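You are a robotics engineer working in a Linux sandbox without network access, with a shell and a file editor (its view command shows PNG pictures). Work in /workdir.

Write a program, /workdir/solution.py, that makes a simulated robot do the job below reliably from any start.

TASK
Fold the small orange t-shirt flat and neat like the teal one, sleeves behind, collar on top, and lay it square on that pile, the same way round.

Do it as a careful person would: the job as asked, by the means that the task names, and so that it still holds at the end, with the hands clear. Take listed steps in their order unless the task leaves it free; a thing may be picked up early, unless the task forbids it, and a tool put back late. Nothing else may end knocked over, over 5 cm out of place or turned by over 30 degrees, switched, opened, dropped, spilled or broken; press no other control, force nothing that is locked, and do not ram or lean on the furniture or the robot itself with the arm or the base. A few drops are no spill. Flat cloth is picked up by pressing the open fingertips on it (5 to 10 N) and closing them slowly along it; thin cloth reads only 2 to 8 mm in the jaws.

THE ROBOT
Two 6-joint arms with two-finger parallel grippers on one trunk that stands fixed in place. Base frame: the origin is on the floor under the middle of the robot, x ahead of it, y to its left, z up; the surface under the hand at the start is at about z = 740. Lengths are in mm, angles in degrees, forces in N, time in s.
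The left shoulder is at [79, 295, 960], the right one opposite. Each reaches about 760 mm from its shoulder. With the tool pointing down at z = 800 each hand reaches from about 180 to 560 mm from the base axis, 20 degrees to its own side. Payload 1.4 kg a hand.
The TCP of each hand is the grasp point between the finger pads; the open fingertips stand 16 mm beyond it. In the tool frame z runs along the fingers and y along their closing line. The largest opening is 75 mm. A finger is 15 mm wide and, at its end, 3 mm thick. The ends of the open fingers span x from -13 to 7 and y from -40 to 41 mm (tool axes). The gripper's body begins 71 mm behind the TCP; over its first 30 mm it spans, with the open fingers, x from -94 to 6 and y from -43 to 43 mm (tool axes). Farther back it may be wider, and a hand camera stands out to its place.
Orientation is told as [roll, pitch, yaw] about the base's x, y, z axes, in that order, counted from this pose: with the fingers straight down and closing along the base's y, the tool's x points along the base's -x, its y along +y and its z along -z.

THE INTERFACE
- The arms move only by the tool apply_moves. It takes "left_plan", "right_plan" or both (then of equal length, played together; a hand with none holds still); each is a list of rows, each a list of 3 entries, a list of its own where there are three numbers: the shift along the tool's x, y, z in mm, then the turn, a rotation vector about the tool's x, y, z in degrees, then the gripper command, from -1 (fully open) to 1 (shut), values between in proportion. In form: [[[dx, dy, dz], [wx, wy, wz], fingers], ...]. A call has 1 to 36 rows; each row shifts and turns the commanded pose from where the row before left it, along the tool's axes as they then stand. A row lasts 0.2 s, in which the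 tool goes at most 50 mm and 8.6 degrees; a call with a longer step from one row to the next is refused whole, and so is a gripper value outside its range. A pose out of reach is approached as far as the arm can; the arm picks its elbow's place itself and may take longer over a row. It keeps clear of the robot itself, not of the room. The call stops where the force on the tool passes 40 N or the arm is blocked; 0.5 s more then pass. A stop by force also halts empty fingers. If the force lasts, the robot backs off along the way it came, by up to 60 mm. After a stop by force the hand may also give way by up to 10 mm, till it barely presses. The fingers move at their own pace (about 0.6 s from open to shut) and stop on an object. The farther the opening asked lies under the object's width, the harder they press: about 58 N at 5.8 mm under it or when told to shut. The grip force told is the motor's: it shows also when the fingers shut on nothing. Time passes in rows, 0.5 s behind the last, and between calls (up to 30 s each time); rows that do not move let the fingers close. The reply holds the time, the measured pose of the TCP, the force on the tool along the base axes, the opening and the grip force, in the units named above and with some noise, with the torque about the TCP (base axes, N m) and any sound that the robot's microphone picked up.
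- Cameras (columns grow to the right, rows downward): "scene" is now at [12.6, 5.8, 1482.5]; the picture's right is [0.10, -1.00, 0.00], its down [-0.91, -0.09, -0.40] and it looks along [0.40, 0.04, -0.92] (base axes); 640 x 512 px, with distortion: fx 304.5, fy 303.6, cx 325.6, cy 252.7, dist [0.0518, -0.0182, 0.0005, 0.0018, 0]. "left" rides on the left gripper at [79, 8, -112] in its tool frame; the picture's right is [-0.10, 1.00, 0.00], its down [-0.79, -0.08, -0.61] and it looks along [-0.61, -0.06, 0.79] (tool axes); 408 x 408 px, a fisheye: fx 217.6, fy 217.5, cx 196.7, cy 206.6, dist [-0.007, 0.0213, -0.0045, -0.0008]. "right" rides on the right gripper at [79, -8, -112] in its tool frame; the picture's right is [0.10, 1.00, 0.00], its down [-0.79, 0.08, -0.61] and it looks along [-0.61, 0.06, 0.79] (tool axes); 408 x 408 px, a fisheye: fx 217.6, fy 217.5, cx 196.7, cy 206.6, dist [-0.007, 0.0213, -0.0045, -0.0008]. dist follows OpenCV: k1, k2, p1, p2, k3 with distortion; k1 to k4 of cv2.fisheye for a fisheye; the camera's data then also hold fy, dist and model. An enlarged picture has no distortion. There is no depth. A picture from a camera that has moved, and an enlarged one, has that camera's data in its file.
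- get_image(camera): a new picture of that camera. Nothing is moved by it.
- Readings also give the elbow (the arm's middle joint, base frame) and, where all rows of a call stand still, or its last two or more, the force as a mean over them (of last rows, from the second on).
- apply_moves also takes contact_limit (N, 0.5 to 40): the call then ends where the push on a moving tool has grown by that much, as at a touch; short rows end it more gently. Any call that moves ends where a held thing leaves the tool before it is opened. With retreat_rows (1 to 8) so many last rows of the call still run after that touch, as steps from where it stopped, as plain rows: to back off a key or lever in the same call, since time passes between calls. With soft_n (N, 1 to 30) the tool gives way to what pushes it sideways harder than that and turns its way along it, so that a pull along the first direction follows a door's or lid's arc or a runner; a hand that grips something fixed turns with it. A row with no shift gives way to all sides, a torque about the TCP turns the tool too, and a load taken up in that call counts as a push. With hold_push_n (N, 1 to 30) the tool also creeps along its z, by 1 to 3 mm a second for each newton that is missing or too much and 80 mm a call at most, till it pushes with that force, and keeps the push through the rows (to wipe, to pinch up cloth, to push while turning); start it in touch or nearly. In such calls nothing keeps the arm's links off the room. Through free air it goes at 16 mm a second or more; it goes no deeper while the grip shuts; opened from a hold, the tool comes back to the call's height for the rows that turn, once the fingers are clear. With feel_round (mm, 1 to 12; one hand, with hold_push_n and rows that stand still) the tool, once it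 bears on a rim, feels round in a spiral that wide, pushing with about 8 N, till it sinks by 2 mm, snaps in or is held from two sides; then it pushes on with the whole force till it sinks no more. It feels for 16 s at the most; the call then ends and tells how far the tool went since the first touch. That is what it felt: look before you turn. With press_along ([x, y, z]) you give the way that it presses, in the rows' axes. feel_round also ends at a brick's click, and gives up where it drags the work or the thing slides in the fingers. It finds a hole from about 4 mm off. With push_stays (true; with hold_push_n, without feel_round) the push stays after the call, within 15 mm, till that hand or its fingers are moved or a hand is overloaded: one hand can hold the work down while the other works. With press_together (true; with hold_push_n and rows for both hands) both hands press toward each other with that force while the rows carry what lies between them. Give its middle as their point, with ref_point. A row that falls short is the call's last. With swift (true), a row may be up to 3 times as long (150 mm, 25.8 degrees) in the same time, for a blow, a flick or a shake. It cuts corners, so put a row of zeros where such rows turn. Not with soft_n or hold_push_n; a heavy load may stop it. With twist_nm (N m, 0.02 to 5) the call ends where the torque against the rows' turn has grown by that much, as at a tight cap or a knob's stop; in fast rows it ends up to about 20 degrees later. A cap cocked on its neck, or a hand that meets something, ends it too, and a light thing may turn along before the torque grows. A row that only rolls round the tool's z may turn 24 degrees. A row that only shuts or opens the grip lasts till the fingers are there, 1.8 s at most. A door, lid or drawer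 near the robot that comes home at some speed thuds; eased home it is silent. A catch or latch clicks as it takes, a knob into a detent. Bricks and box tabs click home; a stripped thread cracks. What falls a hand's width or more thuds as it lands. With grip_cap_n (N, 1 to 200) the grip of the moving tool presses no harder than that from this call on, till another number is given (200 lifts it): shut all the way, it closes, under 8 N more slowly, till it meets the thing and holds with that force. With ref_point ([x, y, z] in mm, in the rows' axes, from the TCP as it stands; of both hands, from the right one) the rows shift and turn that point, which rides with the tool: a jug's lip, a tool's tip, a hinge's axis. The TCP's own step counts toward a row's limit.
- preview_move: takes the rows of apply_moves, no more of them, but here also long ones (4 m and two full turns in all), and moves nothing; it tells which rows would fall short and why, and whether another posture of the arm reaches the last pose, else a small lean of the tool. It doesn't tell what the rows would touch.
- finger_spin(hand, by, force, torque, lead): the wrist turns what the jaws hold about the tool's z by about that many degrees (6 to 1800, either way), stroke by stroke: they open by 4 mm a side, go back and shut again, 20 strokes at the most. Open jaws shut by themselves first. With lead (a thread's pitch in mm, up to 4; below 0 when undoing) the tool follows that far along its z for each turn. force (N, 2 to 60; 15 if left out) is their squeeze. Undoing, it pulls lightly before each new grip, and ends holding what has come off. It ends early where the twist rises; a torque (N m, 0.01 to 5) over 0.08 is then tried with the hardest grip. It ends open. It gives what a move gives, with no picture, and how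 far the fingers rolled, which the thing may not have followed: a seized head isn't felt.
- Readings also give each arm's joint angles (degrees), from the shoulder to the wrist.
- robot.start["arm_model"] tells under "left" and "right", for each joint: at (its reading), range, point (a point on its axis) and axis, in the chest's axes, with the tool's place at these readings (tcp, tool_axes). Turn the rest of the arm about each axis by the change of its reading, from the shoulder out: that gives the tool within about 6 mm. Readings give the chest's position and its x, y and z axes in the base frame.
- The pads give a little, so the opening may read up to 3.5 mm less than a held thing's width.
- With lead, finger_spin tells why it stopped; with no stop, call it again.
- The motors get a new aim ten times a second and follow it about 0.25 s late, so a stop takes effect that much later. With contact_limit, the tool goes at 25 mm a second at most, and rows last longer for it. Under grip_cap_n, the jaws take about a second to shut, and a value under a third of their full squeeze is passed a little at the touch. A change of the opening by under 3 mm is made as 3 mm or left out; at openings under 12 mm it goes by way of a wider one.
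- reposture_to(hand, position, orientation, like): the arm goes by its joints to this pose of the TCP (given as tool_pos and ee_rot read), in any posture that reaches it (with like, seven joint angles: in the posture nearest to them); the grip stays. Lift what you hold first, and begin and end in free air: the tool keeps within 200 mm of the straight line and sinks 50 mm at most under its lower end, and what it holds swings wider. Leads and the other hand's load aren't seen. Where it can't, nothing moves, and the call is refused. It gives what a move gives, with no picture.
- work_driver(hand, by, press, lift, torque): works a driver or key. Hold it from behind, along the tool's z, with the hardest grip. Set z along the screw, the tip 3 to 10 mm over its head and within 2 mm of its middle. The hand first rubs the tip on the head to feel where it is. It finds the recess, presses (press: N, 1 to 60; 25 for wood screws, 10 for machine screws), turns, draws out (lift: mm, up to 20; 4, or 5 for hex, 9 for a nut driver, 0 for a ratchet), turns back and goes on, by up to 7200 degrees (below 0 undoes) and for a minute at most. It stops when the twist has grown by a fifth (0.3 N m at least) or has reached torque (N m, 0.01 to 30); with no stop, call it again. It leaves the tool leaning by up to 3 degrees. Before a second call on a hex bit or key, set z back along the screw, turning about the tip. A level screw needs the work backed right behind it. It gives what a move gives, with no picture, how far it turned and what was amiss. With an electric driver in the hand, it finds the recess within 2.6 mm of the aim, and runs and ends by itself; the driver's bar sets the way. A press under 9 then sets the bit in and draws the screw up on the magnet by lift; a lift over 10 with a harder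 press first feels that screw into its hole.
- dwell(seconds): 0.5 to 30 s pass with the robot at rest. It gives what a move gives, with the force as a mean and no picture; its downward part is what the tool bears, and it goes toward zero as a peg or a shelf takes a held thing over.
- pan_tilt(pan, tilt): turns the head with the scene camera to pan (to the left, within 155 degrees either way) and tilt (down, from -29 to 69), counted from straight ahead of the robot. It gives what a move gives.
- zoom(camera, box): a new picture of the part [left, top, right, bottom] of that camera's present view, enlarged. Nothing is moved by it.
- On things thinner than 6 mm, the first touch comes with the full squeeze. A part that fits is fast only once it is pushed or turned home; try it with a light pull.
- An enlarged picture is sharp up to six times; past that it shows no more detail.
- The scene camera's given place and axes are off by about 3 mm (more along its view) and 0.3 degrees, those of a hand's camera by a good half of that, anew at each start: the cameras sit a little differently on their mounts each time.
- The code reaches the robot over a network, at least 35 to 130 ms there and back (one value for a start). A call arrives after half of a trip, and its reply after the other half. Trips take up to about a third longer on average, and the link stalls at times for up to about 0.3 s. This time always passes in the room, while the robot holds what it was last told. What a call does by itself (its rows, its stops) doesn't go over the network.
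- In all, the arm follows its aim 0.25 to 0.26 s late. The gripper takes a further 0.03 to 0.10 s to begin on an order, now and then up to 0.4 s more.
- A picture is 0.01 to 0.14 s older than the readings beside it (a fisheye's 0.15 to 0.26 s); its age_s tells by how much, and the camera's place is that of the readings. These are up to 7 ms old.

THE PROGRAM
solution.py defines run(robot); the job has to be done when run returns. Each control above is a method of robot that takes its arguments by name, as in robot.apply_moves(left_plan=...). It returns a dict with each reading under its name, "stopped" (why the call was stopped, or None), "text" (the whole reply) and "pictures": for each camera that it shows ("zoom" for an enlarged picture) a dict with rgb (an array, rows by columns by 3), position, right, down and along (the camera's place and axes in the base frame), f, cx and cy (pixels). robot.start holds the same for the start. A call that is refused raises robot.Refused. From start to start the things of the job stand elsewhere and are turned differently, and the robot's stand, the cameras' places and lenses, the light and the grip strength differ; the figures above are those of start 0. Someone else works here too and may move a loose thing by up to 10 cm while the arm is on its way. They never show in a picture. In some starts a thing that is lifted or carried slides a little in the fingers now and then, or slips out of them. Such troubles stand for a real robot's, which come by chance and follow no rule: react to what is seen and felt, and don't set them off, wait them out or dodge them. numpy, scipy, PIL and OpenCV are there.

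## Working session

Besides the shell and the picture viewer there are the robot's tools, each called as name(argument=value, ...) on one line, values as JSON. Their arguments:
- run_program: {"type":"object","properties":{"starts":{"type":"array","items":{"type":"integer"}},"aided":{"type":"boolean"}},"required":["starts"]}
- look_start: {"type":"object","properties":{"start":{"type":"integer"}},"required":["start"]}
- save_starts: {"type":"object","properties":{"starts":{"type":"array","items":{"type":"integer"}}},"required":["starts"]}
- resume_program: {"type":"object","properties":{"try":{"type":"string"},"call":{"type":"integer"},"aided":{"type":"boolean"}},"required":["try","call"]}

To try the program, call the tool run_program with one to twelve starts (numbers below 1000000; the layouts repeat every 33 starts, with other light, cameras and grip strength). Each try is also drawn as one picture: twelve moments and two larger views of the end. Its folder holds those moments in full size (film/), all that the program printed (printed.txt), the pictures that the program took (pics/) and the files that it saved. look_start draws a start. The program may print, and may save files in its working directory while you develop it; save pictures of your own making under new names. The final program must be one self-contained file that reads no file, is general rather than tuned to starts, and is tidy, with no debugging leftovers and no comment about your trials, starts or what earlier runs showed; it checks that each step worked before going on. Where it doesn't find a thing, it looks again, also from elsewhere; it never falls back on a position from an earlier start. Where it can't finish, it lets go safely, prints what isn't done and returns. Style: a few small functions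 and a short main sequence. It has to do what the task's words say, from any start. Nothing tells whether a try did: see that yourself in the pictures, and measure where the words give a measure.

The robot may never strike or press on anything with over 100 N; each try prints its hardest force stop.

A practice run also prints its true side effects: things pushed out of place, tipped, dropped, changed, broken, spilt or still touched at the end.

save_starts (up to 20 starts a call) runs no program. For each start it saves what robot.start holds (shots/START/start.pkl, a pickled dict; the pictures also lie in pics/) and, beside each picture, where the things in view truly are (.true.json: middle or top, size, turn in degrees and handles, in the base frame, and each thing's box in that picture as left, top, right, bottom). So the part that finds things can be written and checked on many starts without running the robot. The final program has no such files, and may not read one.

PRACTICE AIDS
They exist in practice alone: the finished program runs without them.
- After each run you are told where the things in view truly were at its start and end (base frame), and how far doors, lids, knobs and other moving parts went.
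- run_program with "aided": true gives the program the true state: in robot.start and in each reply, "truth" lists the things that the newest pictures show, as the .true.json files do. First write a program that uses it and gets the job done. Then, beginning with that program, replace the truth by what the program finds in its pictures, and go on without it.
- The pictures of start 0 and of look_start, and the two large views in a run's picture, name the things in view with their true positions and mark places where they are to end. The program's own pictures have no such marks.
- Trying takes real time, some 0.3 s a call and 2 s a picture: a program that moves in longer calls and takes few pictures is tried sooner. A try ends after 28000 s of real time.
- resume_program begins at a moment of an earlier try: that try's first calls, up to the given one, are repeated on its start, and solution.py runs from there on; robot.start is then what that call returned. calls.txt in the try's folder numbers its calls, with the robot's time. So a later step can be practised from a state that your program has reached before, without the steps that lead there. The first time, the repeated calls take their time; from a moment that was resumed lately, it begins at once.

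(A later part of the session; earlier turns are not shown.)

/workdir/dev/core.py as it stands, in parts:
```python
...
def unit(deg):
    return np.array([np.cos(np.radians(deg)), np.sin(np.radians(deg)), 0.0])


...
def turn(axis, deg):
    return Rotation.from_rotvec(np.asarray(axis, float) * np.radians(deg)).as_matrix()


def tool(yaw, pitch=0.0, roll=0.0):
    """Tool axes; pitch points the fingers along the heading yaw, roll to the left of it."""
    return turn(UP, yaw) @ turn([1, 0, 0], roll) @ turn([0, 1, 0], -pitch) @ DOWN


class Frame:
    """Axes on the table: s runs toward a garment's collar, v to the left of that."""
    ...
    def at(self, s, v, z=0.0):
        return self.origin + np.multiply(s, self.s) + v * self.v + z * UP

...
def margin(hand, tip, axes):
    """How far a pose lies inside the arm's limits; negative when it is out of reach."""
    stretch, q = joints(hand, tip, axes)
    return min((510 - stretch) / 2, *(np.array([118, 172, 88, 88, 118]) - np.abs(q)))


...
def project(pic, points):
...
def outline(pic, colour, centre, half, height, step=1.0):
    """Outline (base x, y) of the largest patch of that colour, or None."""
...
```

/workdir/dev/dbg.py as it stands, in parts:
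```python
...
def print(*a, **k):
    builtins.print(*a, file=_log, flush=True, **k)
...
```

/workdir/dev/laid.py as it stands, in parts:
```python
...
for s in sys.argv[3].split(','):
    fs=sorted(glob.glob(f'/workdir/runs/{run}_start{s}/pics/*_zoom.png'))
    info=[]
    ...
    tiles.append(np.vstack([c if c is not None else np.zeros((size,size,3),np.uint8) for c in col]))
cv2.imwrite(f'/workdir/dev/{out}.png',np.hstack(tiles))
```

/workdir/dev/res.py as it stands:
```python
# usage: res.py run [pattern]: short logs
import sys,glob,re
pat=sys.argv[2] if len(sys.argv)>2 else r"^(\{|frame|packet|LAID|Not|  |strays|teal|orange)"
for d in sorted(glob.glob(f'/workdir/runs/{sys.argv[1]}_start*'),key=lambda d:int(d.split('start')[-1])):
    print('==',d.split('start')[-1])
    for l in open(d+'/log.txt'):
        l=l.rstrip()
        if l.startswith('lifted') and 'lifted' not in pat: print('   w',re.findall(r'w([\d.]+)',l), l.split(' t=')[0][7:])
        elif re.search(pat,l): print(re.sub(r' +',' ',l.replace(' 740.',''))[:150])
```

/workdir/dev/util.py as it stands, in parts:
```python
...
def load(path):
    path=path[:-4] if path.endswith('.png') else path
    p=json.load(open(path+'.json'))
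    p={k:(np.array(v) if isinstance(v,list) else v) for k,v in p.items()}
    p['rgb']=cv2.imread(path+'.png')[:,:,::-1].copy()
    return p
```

View /workdir/dev/a.png

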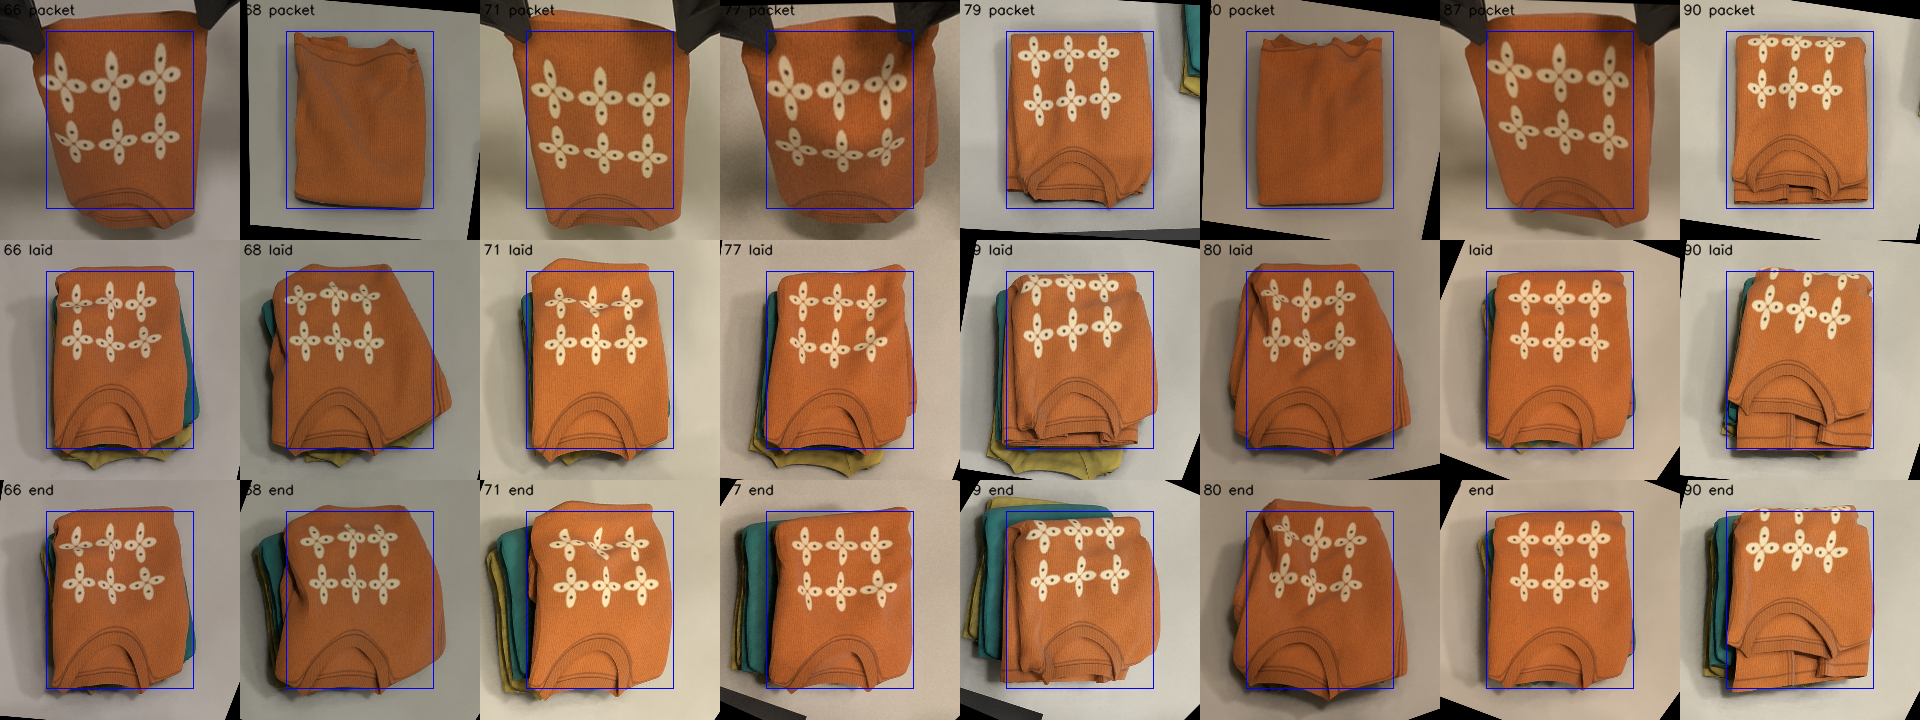

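View /workdir/dev/b.png

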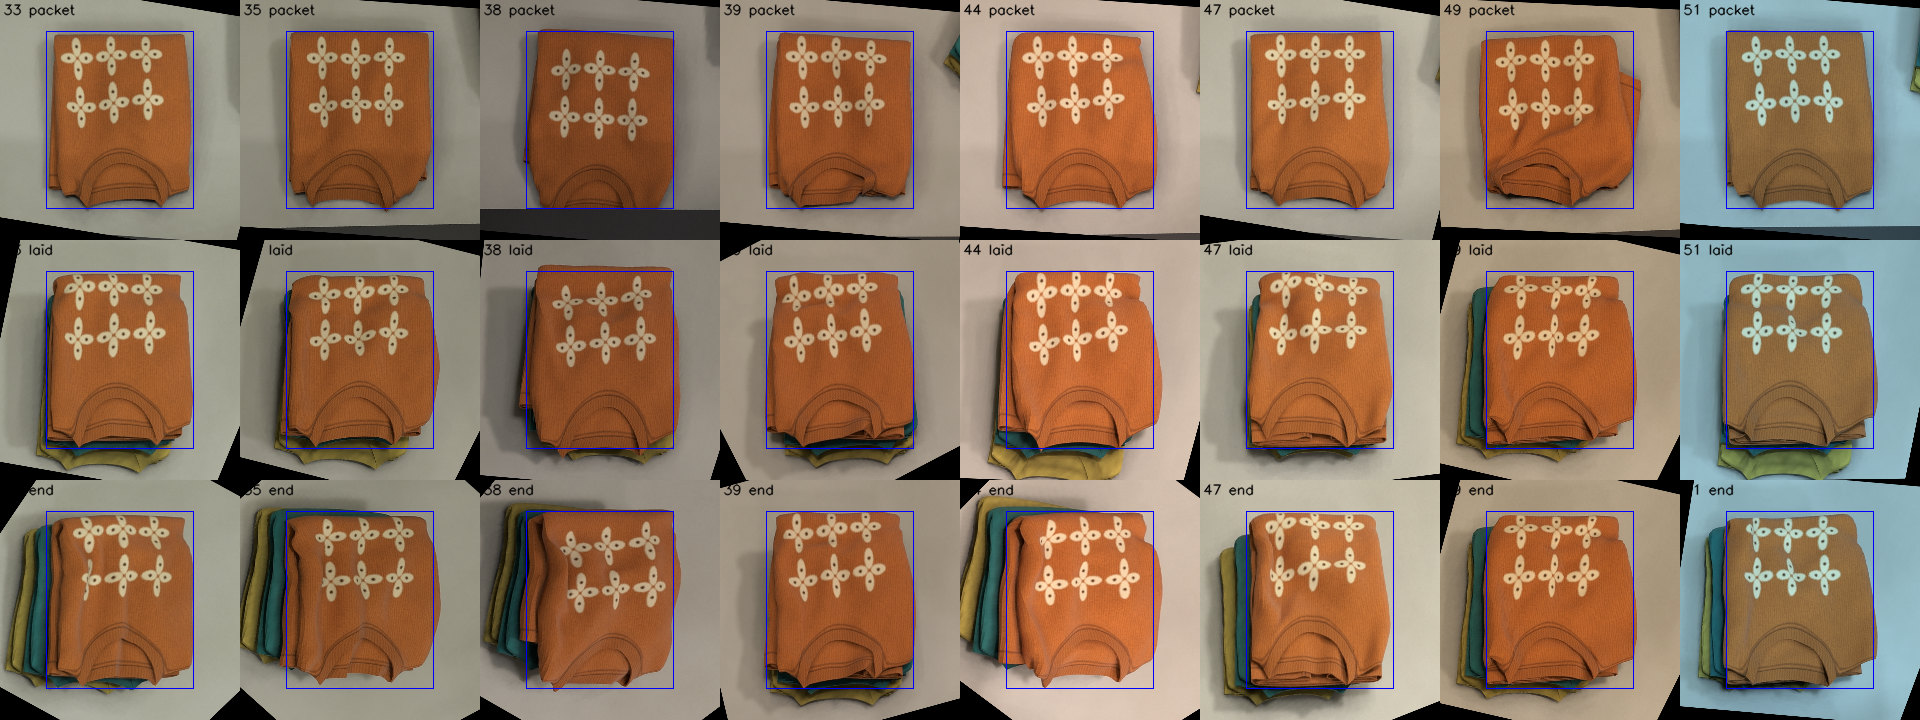

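```bash
cd /workdir && head -c 2500 runs/046_start98/calls.txt; echo; ls runs/046_start98; sed -n 1,60p runs/046_start98/log.txt | cut -c1-220
```

```text
1 1.1 s pan_tilt
2 1.9 s apply_moves
3 4.8 s apply_moves
4 4.9 s get_image
5 5.0 s zoom
6 5.0 s get_image
7 5.1 s zoom
8 10.0 s apply_moves
9 10.1 s get_image
10 11.1 s apply_moves
11 12.6 s apply_moves
12 13.4 s apply_moves
13 14.2 s apply_moves
14 17.3 s apply_moves
15 18.1 s apply_moves
16 19.0 s apply_moves
17 20.2 s apply_moves
18 24.6 s apply_moves
19 24.6 s get_image
20 24.7 s zoom
21 29.5 s apply_moves
22 29.6 s get_image
23 30.6 s apply_moves
24 31.3 s apply_moves
25 32.3 s apply_moves
26 33.0 s apply_moves
27 33.8 s apply_moves
28 33.8 s get_image
29 33.9 s get_image
30 34.7 s apply_moves
31 35.4 s apply_moves
32 36.4 s apply_moves
33 37.1 s apply_moves
34 37.2 s get_image
35 38.0 s apply_moves
36 38.7 s apply_moves
37 39.7 s apply_moves
38 40.4 s apply_moves
39 40.5 s get_image
40 43.2 s apply_moves
41 43.9 s apply_moves
42 46.9 s apply_moves
43 52.4 s apply_moves
44 54.2 s apply_moves
45 55.5 s apply_moves
46 60.1 s apply_moves
47 60.2 s get_image
48 60.2 s zoom
49 64.3 s apply_moves
50 64.4 s get_image
51 65.4 s apply_moves
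52 66.8 s apply_moves
53 67.5 s apply_moves
54 69.3 s apply_moves
55 70.2 s apply_moves
56 71.2 s apply_moves
57 72.5 s apply_moves
58 76.2 s apply_moves
59 76.3 s get_image
60 76.3 s zoom
61 81.1 s apply_moves
62 81.1 s get_image
63 82.1 s apply_moves
64 82.8 s apply_moves
65 83.8 s apply_moves
66 84.6 s apply_moves
67 85.3 s apply_moves
68 85.4 s get_image
69 85.5 s get_image
70 86.2 s apply_moves
71 87.0 s apply_moves
72 88.0 s apply_moves
73 88.7 s apply_moves
74 89.5 s apply_moves
75 89.5 s get_image
76 90.3 s apply_moves
77 91.0 s apply_moves
78 92.0 s apply_moves
79 92.8 s apply_moves
80 93.5 s apply_moves
81 93.6 s get_image
82 96.5 s apply_moves
83 97.2 s apply_moves
84 98.2 s apply_moves
85 99.3 s apply_moves
86 103.9 s apply_moves
87 103.9 s get_image
88 104.0 s zoom
89 108.7 s apply_moves
90 108.8 s get_image
91 109.8 s apply_moves
92 110.6 s apply_moves
93 111.6 s apply_moves
94 112.5 s apply_moves
95 113.8 s apply_moves
96 113.9 s get_image
97 113.9 s get_image
98 114.9 s apply_moves
99 115.8 s apply_moves
100 116.8 s apply_moves
101 117.8 s apply_moves
102 118.5 s apply_moves
103 118.6 s get_image
104 118.6 s get_image
105 124.4 s apply_moves
106 125.2 s apply_moves
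107 126.1 s apply_moves
108 127.3 s apply_moves
109 131.9 s apply_moves
110 131.9 s get_image
111 132.0 s zoom
112 136.8 s apply_moves
113 136.8 s get_image
114 137.8 s apply_moves
115 138.6 s apply_moves
116 139.5 s apply_moves
117 140.5 s apply_
calls.txt
film
film.png
log.txt
pics
printed.txt
solution.py
{'hem': {'v': 60}, 'flip': {'v': 46, 'wipe': (35, 10, 10)}}
frame [663. -71.] 176.4 gap 0.9 v+ [165. 166.] v- [-166. -166.] ext [  -2. -258.] [451. 258.]
slide t=14/54 | l [325  43 741] e[ 2 -4 13] F[-1  1  6] w0.0 | r [ 516 -155  741] e[ 2  2 15] F[-4  0  4] w0.0
slid t=18/109 | l [595 173 749] e[ 2 -5 20] F[ 2 -2  6] w0.0 | r [402 -32 744] e[16  0 18] F[ 3 -1  9] w0.0
frame [ 510. -170.] 95.4 gap 3.8 v+ [168. 165.] v- [-162. -166.] ext [   6. -260.] [446. 257.]
pressed {'left': [1.0, -17.0], 'right': [0.0, -1.0]} t=34/181 | l [256 135 744] e[ 1 -4 13] F[-2  0 13] w32.7 | r [ 368 -164  739] e[ 2  3 16] F[-3  0 10] w33.0
pressed {'left': [-5.0, -1.0]} t=37/224 | l [259 119 744] e[ 3 -3 13] F[-2  1 12] w32.7 | r [ 368 -164  739] e[ 2  3 16] F[-3  1  9] w33.0
pressed {'left': [-2.0, 2.0]} t=40/266 | l [254 118 744] e[ 3 -3 13] F[-2  1 10] w33.0 | r [ 368 -164  739] e[ 2  3 16] F[-2  1  9] w33.0
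lifted [-2.2 -7.9] t=44/313 | l [250 123 756] e[ 0  2 -2] F[ 2 -2 -1] w2.0 | r [ 362 -170  753] e[-4 -3 -5] F[ 1  0 -1] w3.6
over t=47/367 | l [504 142 759] e[-3  0  5] F[-3  1  2] w1.7 | r [ 443 -157  758] e[-2 -1  4] F[-2 -1  0] w3.6
frame [ 488. -182.] 94.5 gap 3.6 v+ [78. 83.] v- [-161. -161.] ext [  -1. -255.] [448.  83.]
slide t=68/451 | l [435 153 743] e[ 3 -2 12] F[0 0 3] w0.0 | r [ 456 -112  745] e[ 3  3 13] F[-1  0  4] w0.0
slid t=70/478 | l [303 162 743] e[ 20 -10  11] F[ 4 -1  8] w0.0 | r [ 304 -101  744] e[25 10 12] F[3 0 9] w0.0
frame [ 331. -175.] 90.5 gap 3.2 v+ [78. 82.] v- [-164. -160.] ext [  -1. -253.] [449.  82.]
pressed {'left': [1.0, -1.0], 'right': [1.0, 6.0]} t=85/527 | l [553 152 743] e[ 5 -2 20] F[0 0 5] w33.0 | r [ 470 -160  740] e[ 4  1 18] F[-2  1  6] w33.0
pressed {'right': [-4.0, 1.0]} t=90/569 | l [553 152 743] e[ 5 -2 20] F[0 1 6] w33.0 | r [ 472 -155  740] e[ 6  0 18] F[-2  0  6] w33.0
pressed {'right': [-1.0, 1.0]} t=94/611 | l [553 152 743] e[ 5 -2 20] F[1 1 7] w33.0 | r [ 468 -155  740] e[ 6 -1 18] F[-1 -1  7] w33.0
lifted [-1.7 -7.3] t=97/650 | l [541 155 748] e[ -7   1 -10] F[-2  1 -1] w0.0 | r [ 460 -159  750] e[-2 -4 -8] F[ 1  1 -1] w3.3
frame [ 337. -178.] 89.9 gap 4.6 v+ [74. 82.] v- [-162. -161.] ext [  -3. -242.] [448.  82.]
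pressed {'left': [2.0, -3.0], 'right': [0.0, 4.0]} t=114/706 | l [550 146 743] e[ 6 -2 24] F[-3  0  6] w33.0 | r [ 474 -161  740] e[ 4  2 22] F[-2  0  7] w32.7
pressed {'left': [1.0, -1.0], 'right': [-2.0, 2.0]} t=118/742 | l [551 143 743] e[ 5 -1 24] F[-3  1  6] w33.0 | r [ 474 -159  740] e[ 4  0 21] F[-2  0  6] w32.7
lifted [-0.8 -7.2] t=125/813 | l [538 146 746] e[ -8   2 -12] F[ 0  0 -1] w0.0 | r [ 466 -163  751] e[-5 -4 -7] F[ 2  1 -2] w3.6
frame [ 355. -184.] 92.4 gap 5.6 v+ [78. 82.] v- [-148. -162.] ext [  -0. -246.] [449.  82.]
pressed {'left': [-2.0, -3.0], 'right': [1.0, 4.0]} t=141/866 | l [562 144 742] e[ 8 -3 28] F[-3  2  6] w33.0 | r [ 474 -132  740] e[ 5  3 25] F[-1  0  8] w32.7
pressed {'left': [6.0, 0.0], 'right': [2.0, 1.0]} t=146/911 | l [559 140 742] e[ 7 -4 28] F[-1  0  9] w32.7 | r [ 475 -130  740] e[ 5  1 25] F[-2  0  9] w32.7
pressed {'left': [0.0, 0.0]} t=150/951 | l [565 140 743] e[ 7 -4 28] F[-1  0  8] w33.0 | r [ 475 -130  740] e[ 5  1 25] F[-1  0  9] w32.7
lifted [ 1.1 -7.4] t=157/1040 | l [550 145 746] e[ -8   1 -12] F[-2  1 -1] w0.0 | r [ 464 -136  748] e[ -6  -5 -10] F[ 0  1 -1] w2.0
frame [ 351. -184.] 89.0 gap 5.7 v+ [68. 81.] v- [-158. -165.] ext [  -5. -241.] [448.  83.]
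pressed {'left': [-6.0, -3.0], 'right': [-4.0, 3.0]} t=173/1121 | l [576 138 742] e[ 9 -5 32] F[-2  0  7] w33.0 | r [ 488 -165  740] e[ 5  3 29] F[-3  0 11] w33.3
pressed {'left': [11.0, -2.0], 'right': [-1.0, 3.0]} t=178/1164 | l [568 135 742] e[ 7 -5 32] F[ 1  1 12] w32.7 | r [ 485 -164  740] e[ 6  1 28] F[-2  0  9] w33.3
pressed {'left': [10.0, -5.0]} t=182/1203 | l [580 133 742] e[ 7 -5 33] F[ 3  0 10] w32.7 | r [ 485 -164  740] e[ 6  0 29] F[-1  0  8] w33.3
  !! off left [572. 138. 709.] [14. -7. 33.] ["left joints allow a turn about the tool's z of: [10.0, -10.0]", "right joints allow a turn about the tool's z of: [190.0, -50.0]"]
lifted [ 3.3 -8.4] t=189/1285 | l [572 136 760] e[ 0 -1  2] F[-4  1  0] w0.3 | r [ 476 -168  749] e[-4 -3 -9] F[-1  0 -1] w3.0
Not done: the second side is not folded over
```

```bash
cd /workdir && cat > dev/pin.py <<'E'
# usage: pin.py runs : side pinches (last press, and widths after the lift)
import sys,glob,re
for run in sys.argv[1].split(','):
  for d in sorted(glob.glob(f'/workdir/runs/{run}_start*'),key=lambda d:int(d.split('start')[-1])):
    last={}; fr=''; n=0
    for l in open(d+'/log.txt'):
        if l.startswith('frame'): fr=' '.join(l.split()[1:5])
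        if l.startswith('pressed'):
            m=re.match(r"pressed (\{.*\}) t=",l); last.update(eval(m.group(1))); P=l.split('|')[1:]
        if l.startswith('lifted'):
            w=re.findall(r'w([\d.]+)',l)
            x=int(re.findall(r'\d+',P[0])[0]); xr=int(re.findall(r'\d+',P[1])[0])
            if abs(x-xr)>45 and x>(480 if sys.argv[2]=='2' else 0) and x<(700 if sys.argv[2]=='2' else 330):
                print(run,d.split('start')[-1].rjust(3),'w',w,re.sub(' +',' ',P[0].split('w')[0]),last.get('left'),'|',re.sub(' +',' ',P[1].split('w')[0]),last.get('right'))
E
python3 dev/pin.py 043,046 2; echo; python3 dev/pin.py 043,046 1
```

```text
043  33 w ['2.6', '3.9']  l [541 151 742] e[ 4 2 20] F[1 1 6]  [6.0, -4.0] |  r [ 466 -168 743] e[ 4 2 18] F[-2 0 7]  [0.0, 2.0]
043  35 w ['3.6', '3.6']  l [570 140 744] e[ 6 -2 21] F[0 1 6]  [-1.0, -1.0] |  r [ 477 -163 742] e[ 4 3 18] F[-1 -1 8]  [-3.0, -2.0]
043  38 w ['3.0', '2.0']  l [548 160 741] e[ 4 -1 20] F[-2 1 6]  [0.0, 2.0] |  r [ 470 -163 740] e[ 4 3 18] F[-3 0 7]  [-2.0, 1.0]
043  39 w ['2.2', '3.4']  l [544 224 742] e[ 7 0 20] F[-2 1 6]  [0.0, -1.0] |  r [462 -91 742] e[ 2 0 18] F[-4 -1 6]  [1.0, 0.0]
043  44 w ['1.9', '1.5']  l [542 158 743] e[ 5 2 20] F[0 0 6]  [0.0, -1.0] |  r [ 470 -158 744] e[ 2 4 18] F[-2 1 6]  [2.0, 0.0]
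043  47 w ['3.1', '3.6']  l [554 153 742] e[ 4 -1 20] F[-2 1 5]  [-1.0, 3.0] |  r [ 471 -153 742] e[ 4 1 18] F[-1 0 6]  [-1.0, -1.0]
043  49 w ['1.9', '3.6']  l [555 197 745] e[ 6 1 20] F[-1 2 6]  [0.0, -2.0] |  r [ 480 -114 740] e[ 3 3 19] F[-3 0 6]  [-2.0, 0.0]
043  51 w ['3.1', '3.6']  l [538 195 740] e[ 4 1 19] F[-2 1 5]  [-1.0, 0.0] |  r [ 464 -116 742] e[ 2 1 19] F[-2 0 6]  [0.0, -3.0]
043  54 w ['0.0', '3.5']  l [563 173 745] e[ 8 -3 20] F[1 1 7]  [0.0, 2.0] |  r [ 480 -137 742] e[ 3 3 19] F[0 0 6]  [-3.0, -2.0]
043  54 w ['2.9', '3.7']  l [560 164 744] e[ 9 -3 24] F[-2 1 7]  [2.0, 2.0] |  r [ 484 -141 742] e[ 3 4 22] F[-3 1 8]  [-1.0, -2.0]
043  57 w ['3.1', '3.5']  l [561 156 742] e[ 5 -4 20] F[-4 1 5]  [0.0, 3.0] |  r [ 476 -158 744] e[ 5 2 18] F[-2 0 6]  [-2.0, 1.0]
043  58 w ['2.0', '3.9']  l [545 148 744] e[ 5 -1 20] F[-2 0 5]  [-4.0, 2.0] |  r [ 465 -168 743] e[ 5 4 18] F[-2 0 6]  [1.0, 1.0]
043  65 w ['0.0', '3.5']  l [555 162 743] e[ 4 -4 20] F[-3 1 4]  [1.0, 0.0] |  r [ 481 -149 740] e[ 3 1 19] F[-1 0 6]  [-1.0, 0.0]
043  65 w ['0.0', '3.5']  l [553 154 743] e[ 7 -6 24] F[-1 1 5]  [0.0, 0.0] |  r [ 488 -153 740] e[ 5 0 22] F[-2 0 8]  [-2.0, 1.0]
043  65 w ['1.8', '3.7']  l [562 162 742] e[ 8 -4 27] F[-2 1 6]  [-3.0, -15.0] |  r [ 491 -158 740] e[ 1 3 26] F[-2 -1 8]  [2.0, 2.0]
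046  66 w ['3.1', '3.7']  l [548 144 741] e[ 2 0 20] F[-1 2 6]  [-1.0, -1.0] |  r [ 472 -165 744] e[ 5 3 16] F[-3 0 6]  [0.0, 1.0]
046  68 w ['3.8', '3.8']  l [558 155 744] e[ 5 -1 21] F[-2 0 6]  [1.0, 1.0] |  r [ 486 -158 742] e[ 2 4 19] F[-1 1 6]  [-2.0, 0.0]
046  71 w ['2.6', '3.5']  l [548 158 741] e[ 3 -4 20] F[-6 1 5]  [1.0, 3.0] |  r [ 471 -160 740] e[ 4 3 18] F[0 0 7]  [0.0, -1.0]
046  72 w ['3.1', '3.4']  l [551 219 742] e[ 6 0 20] F[-2 1 5]  [0.0, -2.0] |  r [473 -97 742] e[ 2 5 19] F[0 1 7]  [2.0, -1.0]
046  77 w ['2.6', '3.0']  l [549 141 741] e[ 5 -1 21] F[1 0 5]  [0.0, -1.0] |  r [ 472 -165 744] e[ 2 3 18] F[-3 1 6]  [3.0, 1.0]
046  79 w ['3.7', '3.7']  l [552 141 744] e[ 7 0 19] F[-3 0 5]  [-1.0, 1.0] |  r [ 457 -165 743] e[ 2 3 16] F[-1 0 6]  [2.0, 1.0]
046  80 w ['1.9', '3.5']  l [553 153 742] e[ 5 0 20] F[-2 1 6]  [1.0, -1.0] |  r [ 479 -157 742] e[ 3 2 17] F[-2 1 6]  [-2.0, 1.0]
046  84 w ['3.0', '3.5']  l [538 184 741] e[ 3 1 20] F[0 1 6]  [-2.0, -1.0] |  r [ 459 -124 742] e[ 1 3 18] F[0 0 7]  [1.0, -2.0]
046  87 w ['2.6', '3.6']  l [562 173 745] e[ 5 0 21] F[-2 1 6]  [0.0, 1.0] |  r [ 480 -138 742] e[ 2 5 19] F[-1 0 7]  [-2.0, -2.0]
046  90 w ['2.7', '3.5']  l [558 153 742] e[ 4 -4 20] F[-1 0 6]  [0.0, 2.0] |  r [ 475 -156 744] e[ 5 3 17] F[-1 -2 6]  [-2.0, 1.0]
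046  91 w ['3.4', '3.6']  l [539 149 744] e[ 4 0 20] F[-2 1 6]  [-1.0, 1.0] |  r [ 469 -163 742] e[ 3 4 18] F[-1 0 7]  [-2.0, -2.0]
046  98 w ['0.0', '3.3']  l [553 152 743] e[ 5 -2 20] F[1 1 7]  [1.0, -1.0] |  r [ 468 -155 740] e[ 6 -1 18] F[-1 -1 7]  [-1.0, 1.0]
046  98 w ['0.0', '3.6']  l [551 143 743] e[ 5 -1 24] F[-3 1 6]  [1.0, -1.0] |  r [ 474 -159 740] e[ 4 0 21] F[-2 0 6]  [-2.0, 2.0]
046  98 w ['0.0', '2.0']  l [565 140 743] e[ 7 -4 28] F[-1 0 8]  [0.0, 0.0] |  r [ 475 -130 740] e[ 5 1 25] F[-1 0 9]  [2.0, 1.0]
046  98 w ['0.3', '3.0']  l [580 133 742] e[ 7 -5 33] F[ 3 0 10]  [10.0, -5.0] |  r [ 485 -164 740] e[ 6 0 29] F[-1 0 8]  [-1.0, 3.0]

043  33 w ['2.9', '2.6']  l [259 136 742] e[ 2 -2 13] F[-1 2 13]  [-1.0, 2.0] |  r [ 380 -165 743] e[ 6 1 15] F[-1 0 7]  [-1.0, 0.0]
043  35 w ['1.8', '3.6']  l [259 148 741] e[ 2 -2 13] F[-1 1 15]  [-2.0, 1.0] |  r [ 370 -161 742] e[ 2 3 15] F[-1 1 10]  [1.0, -1.0]
043  38 w ['2.0', '3.5']  l [264 150 742] e[ 3 -1 13] F[-2 0 13]  [-2.0, 1.0] |  r [ 353 -172 740] e[ 2 4 13] F[-1 1 10]  [0.0, -3.0]
043  39 w ['2.8', '3.7']  l [258 222 742] e[ 4 1 11] F[-4 0 17]  [0.0, 1.0] |  r [356 -92 742] e[ 1 4 15] F[-1 0 8]  [0.0, -1.0]
043  44 w ['1.9', '3.4']  l [274 142 742] e[ 2 -2 13] F[-2 0 12]  [0.0, -2.0] |  r [ 380 -162 743] e[ 3 -1 15] F[-2 -2 8]  [-1.0, 1.0]
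043  47 w ['1.9', '3.8']  l [268 135 742] e[ 2 -1 13] F[-1 1 13]  [-3.0, -1.0] |  r [ 373 -169 742] e[ 2 3 15] F[-3 0 8]  [-1.0, 2.0]
043  49 w ['1.7', '3.6']  l [248 199 740] e[ 2 -1 11] F[-2 0 14]  [-3.0, 1.0] |  r [ 353 -115 740] e[ 3 3 14] F[-1 1 8]  [-1.0, 0.0]
043  51 w ['2.9', '1.4']  l [268 201 743] e[ 1 -2 13] F[-1 0 14]  [1.0, 1.0] |  r [ 363 -119 742] e[ 2 4 16] F[-1 1 9]  [-3.0, 0.0]
043  54 w ['1.8', '3.5']  l [251 165 739] e[ 3 0 13] F[-2 0 13]  [-1.0, -1.0] |  r [ 368 -145 742] e[ 3 3 16] F[-1 1 9]  [-1.0, -1.0]
043  57 w ['2.0', '3.5']  l [259 135 741] e[ 4 -2 13] F[-2 0 13]  [0.0, 1.0] |  r [ 374 -168 743] e[ 4 3 15] F[-1 1 9]  [0.0, 1.0]
043  58 w ['1.8', '3.2']  l [280 155 743] e[ 2 -3 13] F[-2 -1 14]  [-2.0, 2.0] |  r [ 380 -157 743] e[ 6 1 15] F[-3 -1 8]  [-3.0, 0.0]
043  65 w ['0.0', '3.5']  l [260 119 744] e[ 2 -1 14] F[-2 1 13]  [-2.0, -1.0] |  r [ 367 -169 739] e[ 1 3 16] F[-1 2 10]  [2.0, -2.0]
043  65 w ['2.2', '2.2']  l [259 109 744] e[ 3 -1 17] F[-2 1 12]  [-2.0, 0.0] |  r [ 358 -180 739] e[ 5 0 18] F[-2 0 13]  [-5.0, 2.0]
046  66 w ['2.5', '3.4']  l [270 133 742] e[ 0 -3 14] F[-2 0 12]  [-1.0, 3.0] |  r [ 382 -169 743] e[ 6 0 15] F[-2 0 9]  [1.0, 0.0]
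046  68 w ['2.5', '2.1']  l [259 143 741] e[ 4 -2 12] F[-3 0 13]  [-1.0, 1.0] |  r [ 378 -165 742] e[ 1 3 15] F[-2 0 8]  [1.0, 1.0]
046  71 w ['2.0', '2.3']  l [264 148 742] e[ 4 -2 13] F[-1 0 12]  [-1.0, 2.0] |  r [ 356 -169 740] e[ 3 3 15] F[-2 0 9]  [1.0, -2.0]
046  72 w ['2.3', '3.4']  l [269 218 742] e[ 2 -2 12] F[-3 -1 17]  [-1.0, -3.0] |  r [ 361 -104 742] e[ 3 4 15] F[-1 1 9]  [0.0, 1.0]
046  77 w ['1.7', '3.6']  l [279 136 742] e[ 1 -3 14] F[ 0 0 12]  [-1.0, 2.0] |  r [ 385 -168 743] e[ 2 -1 15] F[-2 -2 9]  [-1.0, 2.0]
046  79 w ['2.4', '3.7']  l [255 149 739] e[ 4 -1 12] F[-1 0 14]  [-1.0, 0.0] |  r [ 367 -162 742] e[ 4 1 15] F[-3 0 9]  [-2.0, 1.0]
046  80 w ['1.9', '3.8']  l [269 127 742] e[ 4 -1 13] F[-2 1 13]  [-2.0, 0.0] |  r [ 370 -176 742] e[ 4 0 14] F[-2 -1 10]  [1.0, 3.0]
046  84 w ['2.0', '2.5']  l [273 204 742] e[ 3 -1 13] F[-2 0 16]  [-2.0, 2.0] |  r [ 370 -114 742] e[ 2 4 15] F[-1 -1 8]  [-1.0, -3.0]
046  87 w ['2.0', '3.6']  l [255 160 739] e[ 5 0 13] F[-2 1 13]  [-2.0, 1.0] |  r [ 369 -143 742] e[ 2 3 15] F[-2 1 8]  [-2.0, 0.0]
046  90 w ['2.2', '3.6']  l [262 135 741] e[ 2 -2 13] F[-1 0 12]  [-2.0, -1.0] |  r [ 372 -169 743] e[ 5 1 15] F[-3 1 8]  [0.0, 2.0]
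046  91 w ['1.2', '2.8']  l [282 149 743] e[ 2 -3 14] F[-2 0 14]  [-1.0, 2.0] |  r [ 378 -158 742] e[ 3 0 15] F[-2 -1 8]  [-1.0, 2.0]
046  91 w ['2.4', '3.8']  l [284 139 743] e[ 0 -3 16] F[-2 0 13]  [0.0, 0.0] |  r [ 371 -155 742] e[ 5 2 19] F[-3 -1 10]  [-4.0, 1.0]
046  98 w ['2.0', '3.6']  l [254 118 744] e[ 3 -3 13] F[-2 1 10]  [-2.0, 2.0] |  r [ 368 -164 739] e[ 2 3 16] F[-2 1 9]  [0.0, -1.0]
```

```bash
cd /workdir/dev && cat util.py && cat > pk.py <<'E'
# usage: pk.py out run starts size cols : the packet as it lies on the table (first zoom that shows it)
from util import *
from core import *
out,run=sys.argv[1],sys.argv[2]; size=int(sys.argv[4]); cols=int(sys.argv[5])
tiles=[]
for s in sys.argv[3].split(','):
    for f in sorted(glob.glob(f'/workdir/runs/{run}_start{s}/pics/*_zoom.png')):
        p=load(f); o=outline(p,'orange',(450,0),330,14,3.0)
        if o is None: continue
        e=np.ptp(o,axis=0); c=(o.max(0)+o.min(0))/2
        if 170<e[0]<300 and 140<e[1]<260 and abs(c[1])<70:
            uv=project(p,[[c[0]+i,c[1]+j,754] for i in(-1,1) for j in (-1,1)]*1)
            d=project(p,np.c_[o,np.full(len(o),754)])
            if d.min()<3 or (d.max(0)>np.array(p['rgb'].shape[1::-1])-4).any(): continue
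            g=np.linspace(145,-145,size); x,y=np.meshgrid(c[0]+g,c[1]+g,indexing='ij')
            uv=project(p,np.dstack([x,y,np.full_like(x,754)])).astype(np.float32)
            im=cv2.remap(p['rgb'],uv[...,0],uv[...,1],cv2.INTER_CUBIC)[...,::-1].copy()
            cv2.putText(im,'%s %s'%(s,e.round()),(3,14),0,0.45,(0,0,0),1,cv2.LINE_AA); tiles.append(im); break
while len(tiles)%cols: tiles.append(np.zeros_like(tiles[0]))
cv2.imwrite(f'/workdir/dev/{out}.png',np.vstack([np.hstack(tiles[i:i+cols]) for i in range(0,len(tiles),cols)]))
E
python3 pk.py a 046 66,68,71,72,77,80,87,91 420 4; python3 res.py 046 "^(over|packet)" | grep -A40 "== 66" | head -60
```

```text
import sys,json,glob,os; sys.path.insert(0,'/workdir/dev')
import numpy as np, cv2
def load(path):
    path=path[:-4] if path.endswith('.png') else path
    p=json.load(open(path+'.json'))
    p={k:(np.array(v) if isinstance(v,list) else v) for k,v in p.items()}
    p['rgb']=cv2.imread(path+'.png')[:,:,::-1].copy()
    return p
== 66
   w ['2.5', '3.4'] [4.5 7.9]
over t=49/339 | l [513 154 759] e[-3 -1 5] F[-2 1 1] w2.5 | r [ 454 -162 758] e[1 0 4] F[-2 0 0] w3.4
   w ['3.1', '3.7'] [5.1 4.1]
over t=104/677 | l [321 139 763] e[ 0 -3 5] F[-1 0 0] w3.1 | r [ 419 -167 753] e[ 2 -1 -1] F[1 0 0] w3.7
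   w ['3.4', '1.9'] [5.1 4.1]
over t=154/986 | l [637 56 765] e[-5 -2 5] F[-7 2 2] w3.4 | r [642 -46 764] e[-3 1 4] F[-4 -1 1] w1.9
packet [568. 2.] 3.6 [222. 168.]
   w ['5.6', '4.3'] [5.1 4.1]
== 68
   w ['2.5', '2.1'] [-4.8  1.2]
over t=50/318 | l [506 156 759] e[-2 -1 5] F[-4 1 0] w2.5 | r [ 447 -161 758] e[-2 0 4] F[-2 0 0] w2.1
   w ['3.8', '3.8'] [-0.2  0.5]
over t=102/678 | l [328 149 763] e[ 3 -1 5] F[0 0 0] w3.4 | r [ 404 -160 755] e[2 0 1] F[1 1 0] w3.8
   w ['3.4', '1.8'] [-0.2  0.5]
over t=156/1053 | l [635 55 766] e[-3 -2 6] F[-2 0 2] w3.4 | r [638 -49 766] e[-2 0 6] F[-4 -1 1] w1.8
packet [561. -4.] 0.1 [227. 170.]
   w ['3.4', '1.9'] [-0.2  0.5]
== 71
   w ['2.0', '2.3'] [ 2.5 -8. ]
over t=47/310 | l [515 149 759] e[-2 0 5] F[-3 2 0] w2.0 | r [ 428 -169 759] e[-1 0 5] F[-1 0 1] w2.3
   w ['2.6', '3.5'] [ 3.9 -6.8]
over t=92/537 | l [316 155 763] e[ 2 -4 5] F[0 0 0] w2.6 | r [ 396 -162 756] e[ 2 -2 2] F[1 1 0] w3.5
   w ['2.0', '1.7'] [ 3.9 -6.8]
over t=146/841 | l [642 63 769] e[-3 -1 9] F[-2 0 1] w2.0 | r [638 -66 767] e[-3 -1 7] F[1 0 1] w1.7
packet [561. -3.] -3.2 [225. 168.]
   w ['4.9', '3.5'] [ 3.9 -6.8]
== 72
   w ['2.3', '3.4'] [ 0.  -3.2]
over t=45/303 | l [511 224 760] e[-2 0 6] F[-3 0 0] w2.3 | r [ 440 -102 757] e[0 0 3] F[-2 -1 1] w3.4
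   w ['3.1', '3.4'] [ 1.9 -3.9]
over t=91/543 | l [323 210 763] e[ 3 -3 5] F[0 0 1] w3.1 | r [ 396 -102 752] e[ 1 -2 -2] F[0 0 1] w3.4
   w ['2.9', '1.6'] [ 1.9 -3.9]
over t=138/810 | l [642 57 767] e[-3 -2 7] F[-4 0 2] w2.7 | r [641 -46 761] e[-5 0 1] F[-5 -2 1] w1.6
packet [568. 1.] -0.3 [223. 181.]
   w ['4.3', '3.8'] [ 1.9 -3.9]
== 77
   w ['1.7', '3.6'] [ 4.7 11.2]
over t=47/313 | l [518 153 757] e[-2 -1 3] F[-2 1 1] w1.7 | r [ 461 -163 760] e[0 0 6] F[-3 0 1] w3.6
   w ['2.6', '3.0'] [5.  8.5]
over t=98/609 | l [324 137 761] e[ 5 -2 3] F[1 0 1] w2.6 | r [ 399 -166 756] e[ 1 -1 2] F[1 1 1] w3.0
```

View /workdir/dev/a.png

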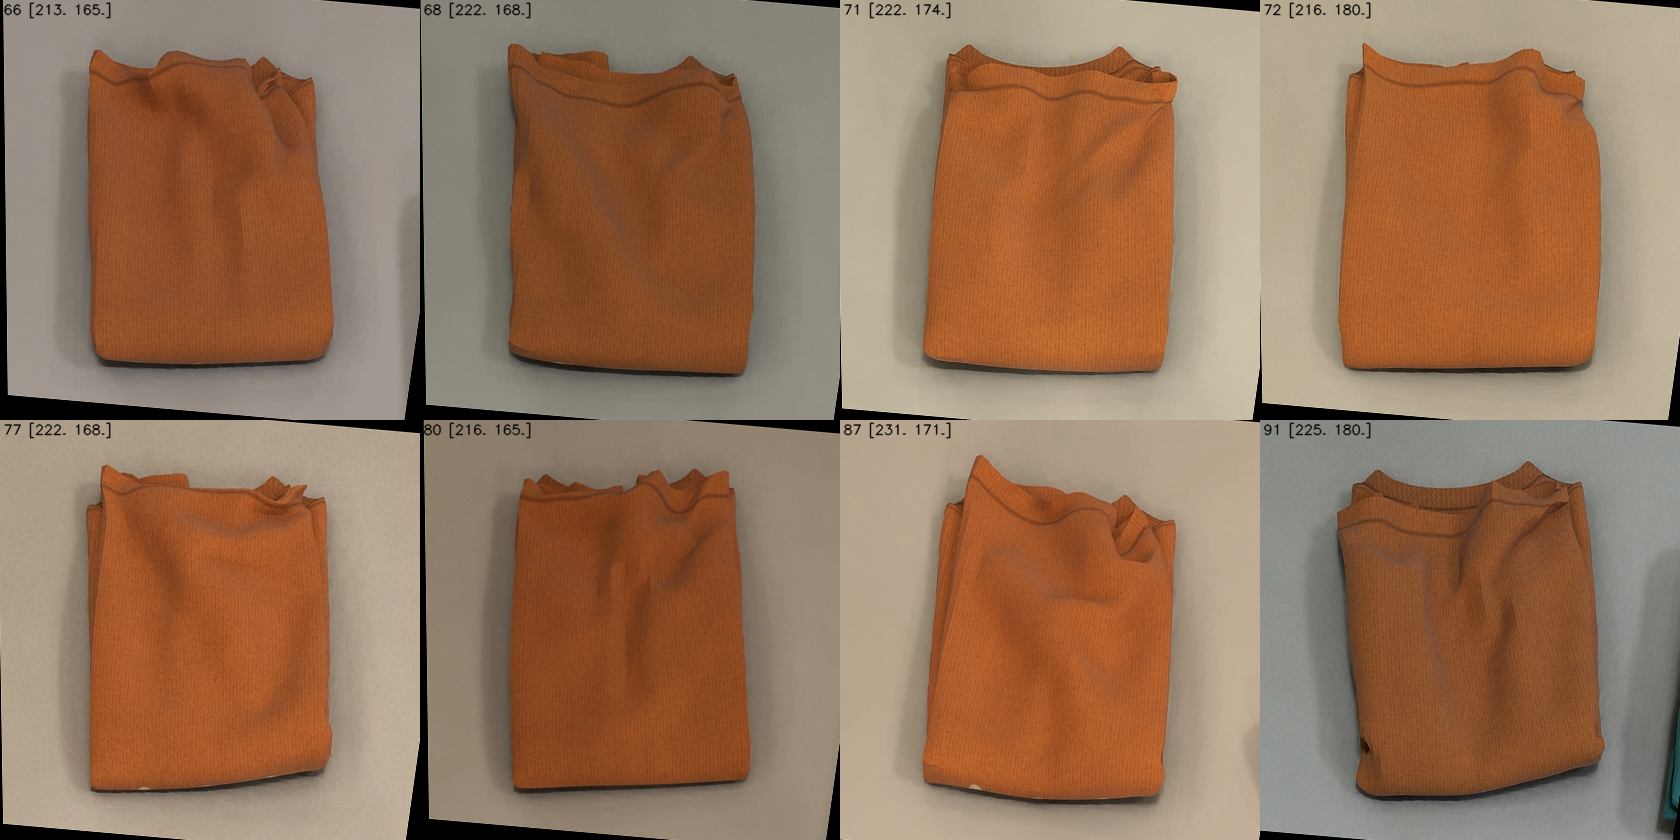

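```bash
cd /workdir/dev && python3 - <<'E'
import json,numpy as np
from core import *
P=json.load(open('piles_all.json'))
print(sorted([(round(p[1]),round(p[2]),round(p[3]),p[0]) for p in P]))
def corner_pose(hand, tip, angle, inward):
    side = 1 if hand == "left" else -1
    options = [(abs(a) + b + c, turn(unit(angle - 90), b) @ tool(angle - side * (90 - c), inward + a),(a,b,c))
               for a in range(-12, 13, 3) for b in range(0, 51, 5) for c in (0, 10, 20)]
    o = min(options, key=lambda o: o[0] + 20 * max(0, 4 - margin(hand, tip, o[1])))
    return round(margin(hand,tip,o[1])),o[2]
for W in [(340,-330),(340,-245),(400,-300),(400,-245),(450,-245),(480,-245),(500,-220),(520,-220)]:
  for ang in (-15,0,20):
    F=Frame(W,ang)
    print(W,ang,'L',[corner_pose('left',F.at(s,68,z),ang,48) for s,z in((100,255),(100,227),(-69,68))],'R',[corner_pose('right',F.at(s,-68,z),ang,18) for s,z in((100,255),(-69,68),(-105,68))])
E
```

```text
[(307, -510, -3, 32), (311, -457, 5, 13), (328, -395, -13, 28), (333, -455, 19, 11), (335, -469, 22, 27), (355, -374, 25, 19), (355, -295, -12, 18), (359, -361, -18, 22), (359, -329, 2, 23), (364, -412, 7, 1), (367, -294, -6, 9), (371, -511, -11, 17), (383, -424, 25, 3), (392, -375, 1, 4), (410, -393, 19, 8), (410, -361, -20, 31), (415, -405, 10, 7), (420, -565, 20, 5), (428, -560, -5, 24), (430, -481, 29, 12), (430, -476, 31, 2), (431, -339, 9, 29), (436, -395, 31, 30), (436, -288, 11, 16), (442, -287, -29, 6), (444, -491, -23, 14), (444, -333, 32, 21), (449, -390, 24, 0), (454, -433, 2, 26), (469, -318, 1, 20), (470, -477, 13, 10), (552, -340, 11, 15), (558, -482, 20, 25)]
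(340, -330) -15 L [(4, (3, 45, 0)), (6, (0, 45, 0)), (29, (0, 0, 0))] R [(5, (-3, 5, 0)), (17, (0, 0, 0)), (15, (0, 0, 0))]
(340, -330) 0 L [(6, (12, 10, 10)), (6, (12, 5, 10)), (38, (0, 0, 0))] R [(5, (0, 10, 0)), (6, (-9, 0, 0)), (5, (-12, 0, 0))]
(340, -330) 20 L [(8, (6, 0, 0)), (8, (3, 0, 0)), (34, (0, 0, 0))] R [(5, (-6, 10, 10)), (4, (-9, 0, 20)), (1, (-12, 0, 20))]
(340, -245) -15 L [(5, (3, 25, 0)), (8, (0, 25, 0)), (53, (0, 0, 0))] R [(10, (0, 5, 0)), (23, (0, 0, 0)), (17, (0, 0, 0))]
(340, -245) 0 L [(8, (9, 0, 0)), (8, (6, 0, 0)), (66, (0, 0, 0))] R [(4, (0, 5, 0)), (20, (0, 0, 0)), (19, (0, 0, 0))]
(340, -245) 20 L [(24, (0, 0, 0)), (31, (0, 0, 0)), (67, (0, 0, 0))] R [(6, (-3, 10, 0)), (6, (0, 0, 10)), (6, (-6, 0, 10))]
(400, -300) -15 L [(5, (0, 45, 10)), (6, (0, 50, 0)), (22, (0, 0, 0))] R [(9, (0, 10, 0)), (29, (0, 0, 0)), (29, (0, 0, 0))]
(400, -300) 0 L [(4, (9, 30, 0)), (4, (0, 35, 0)), (36, (0, 0, 0))] R [(11, (0, 15, 0)), (10, (0, 0, 0)), (8, (0, 0, 0))]
(400, -300) 20 L [(7, (9, 0, 0)), (6, (6, 0, 0)), (37, (0, 0, 0))] R [(5, (-12, 15, 0)), (8, (0, 0, 20)), (6, (-3, 0, 20))]
(400, -245) -15 L [(6, (0, 40, 0)), (5, (3, 35, 0)), (42, (0, 0, 0))] R [(5, (0, 5, 0)), (36, (0, 0, 0)), (28, (0, 0, 0))]
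(400, -245) 0 L [(5, (6, 20, 0)), (5, (6, 15, 0)), (58, (0, 0, 0))] R [(6, (0, 10, 0)), (22, (0, 0, 0)), (21, (0, 0, 0))]
(400, -245) 20 L [(5, (0, 0, 0)), (11, (0, 0, 0)), (61, (0, 0, 0))] R [(6, (-3, 15, 0)), (4, (-9, 0, 0)), (4, (0, 0, 10))]
(450, -245) -15 L [(4, (3, 50, 0)), (4, (0, 40, 10)), (23, (0, 0, 0))] R [(6, (0, 10, 0)), (42, (0, 0, 0)), (40, (0, 0, 0))]
(450, -245) 0 L [(4, (3, 35, 0)), (6, (0, 35, 0)), (42, (0, 0, 0))] R [(7, (0, 15, 0)), (23, (0, 0, 0)), (22, (0, 0, 0))]
(450, -245) 20 L [(5, (9, 0, 0)), (5, (6, 0, 0)), (48, (0, 0, 0))] R [(5, (-3, 20, 0)), (5, (-9, 0, 0)), (6, (0, 0, 10))]
(480, -245) -15 L [(4, (3, 50, 10)), (6, (0, 50, 10)), (11, (0, 0, 0))] R [(6, (0, 15, 0)), (42, (0, 0, 0)), (44, (0, 0, 0))]
(480, -245) 0 L [(4, (0, 45, 0)), (5, (3, 40, 0)), (31, (0, 0, 0))] R [(5, (0, 20, 0)), (23, (0, 0, 0)), (23, (0, 0, 0))]
(480, -245) 20 L [(7, (12, 0, 10)), (5, (12, 0, 0)), (40, (0, 0, 0))] R [(6, (0, 30, 0)), (5, (-9, 0, 0)), (7, (0, 0, 10))]
(500, -220) -15 L [(5, (0, 45, 20)), (6, (0, 50, 10)), (10, (0, 0, 0))] R [(10, (0, 20, 0)), (47, (0, 0, 0)), (49, (0, 0, 0))]
(500, -220) 0 L [(4, (0, 45, 0)), (5, (3, 40, 0)), (32, (0, 0, 0))] R [(9, (0, 25, 0)), (28, (0, 0, 0)), (27, (0, 0, 0))]
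(500, -220) 20 L [(6, (12, 0, 10)), (8, (12, 5, 0)), (43, (0, 0, 0))] R [(4, (0, 30, 0)), (4, (0, 0, 0)), (5, (-6, 0, 0))]
(520, -220) -15 L [(5, (3, 50, 20)), (7, (0, 50, 20)), (4, (3, 0, 0))] R [(12, (0, 25, 0)), (47, (0, 0, 0)), (49, (0, 0, 0))]
(520, -220) 0 L [(5, (3, 50, 0)), (4, (0, 40, 10)), (24, (0, 0, 0))] R [(12, (0, 30, 0)), (28, (0, 0, 0)), (28, (0, 0, 0))]
(520, -220) 20 L [(7, (12, 10, 10)), (4, (12, 10, 0)), (37, (0, 0, 0))] R [(7, (0, 35, 0)), (4, (0, 0, 0)), (5, (-6, 0, 0))]
```

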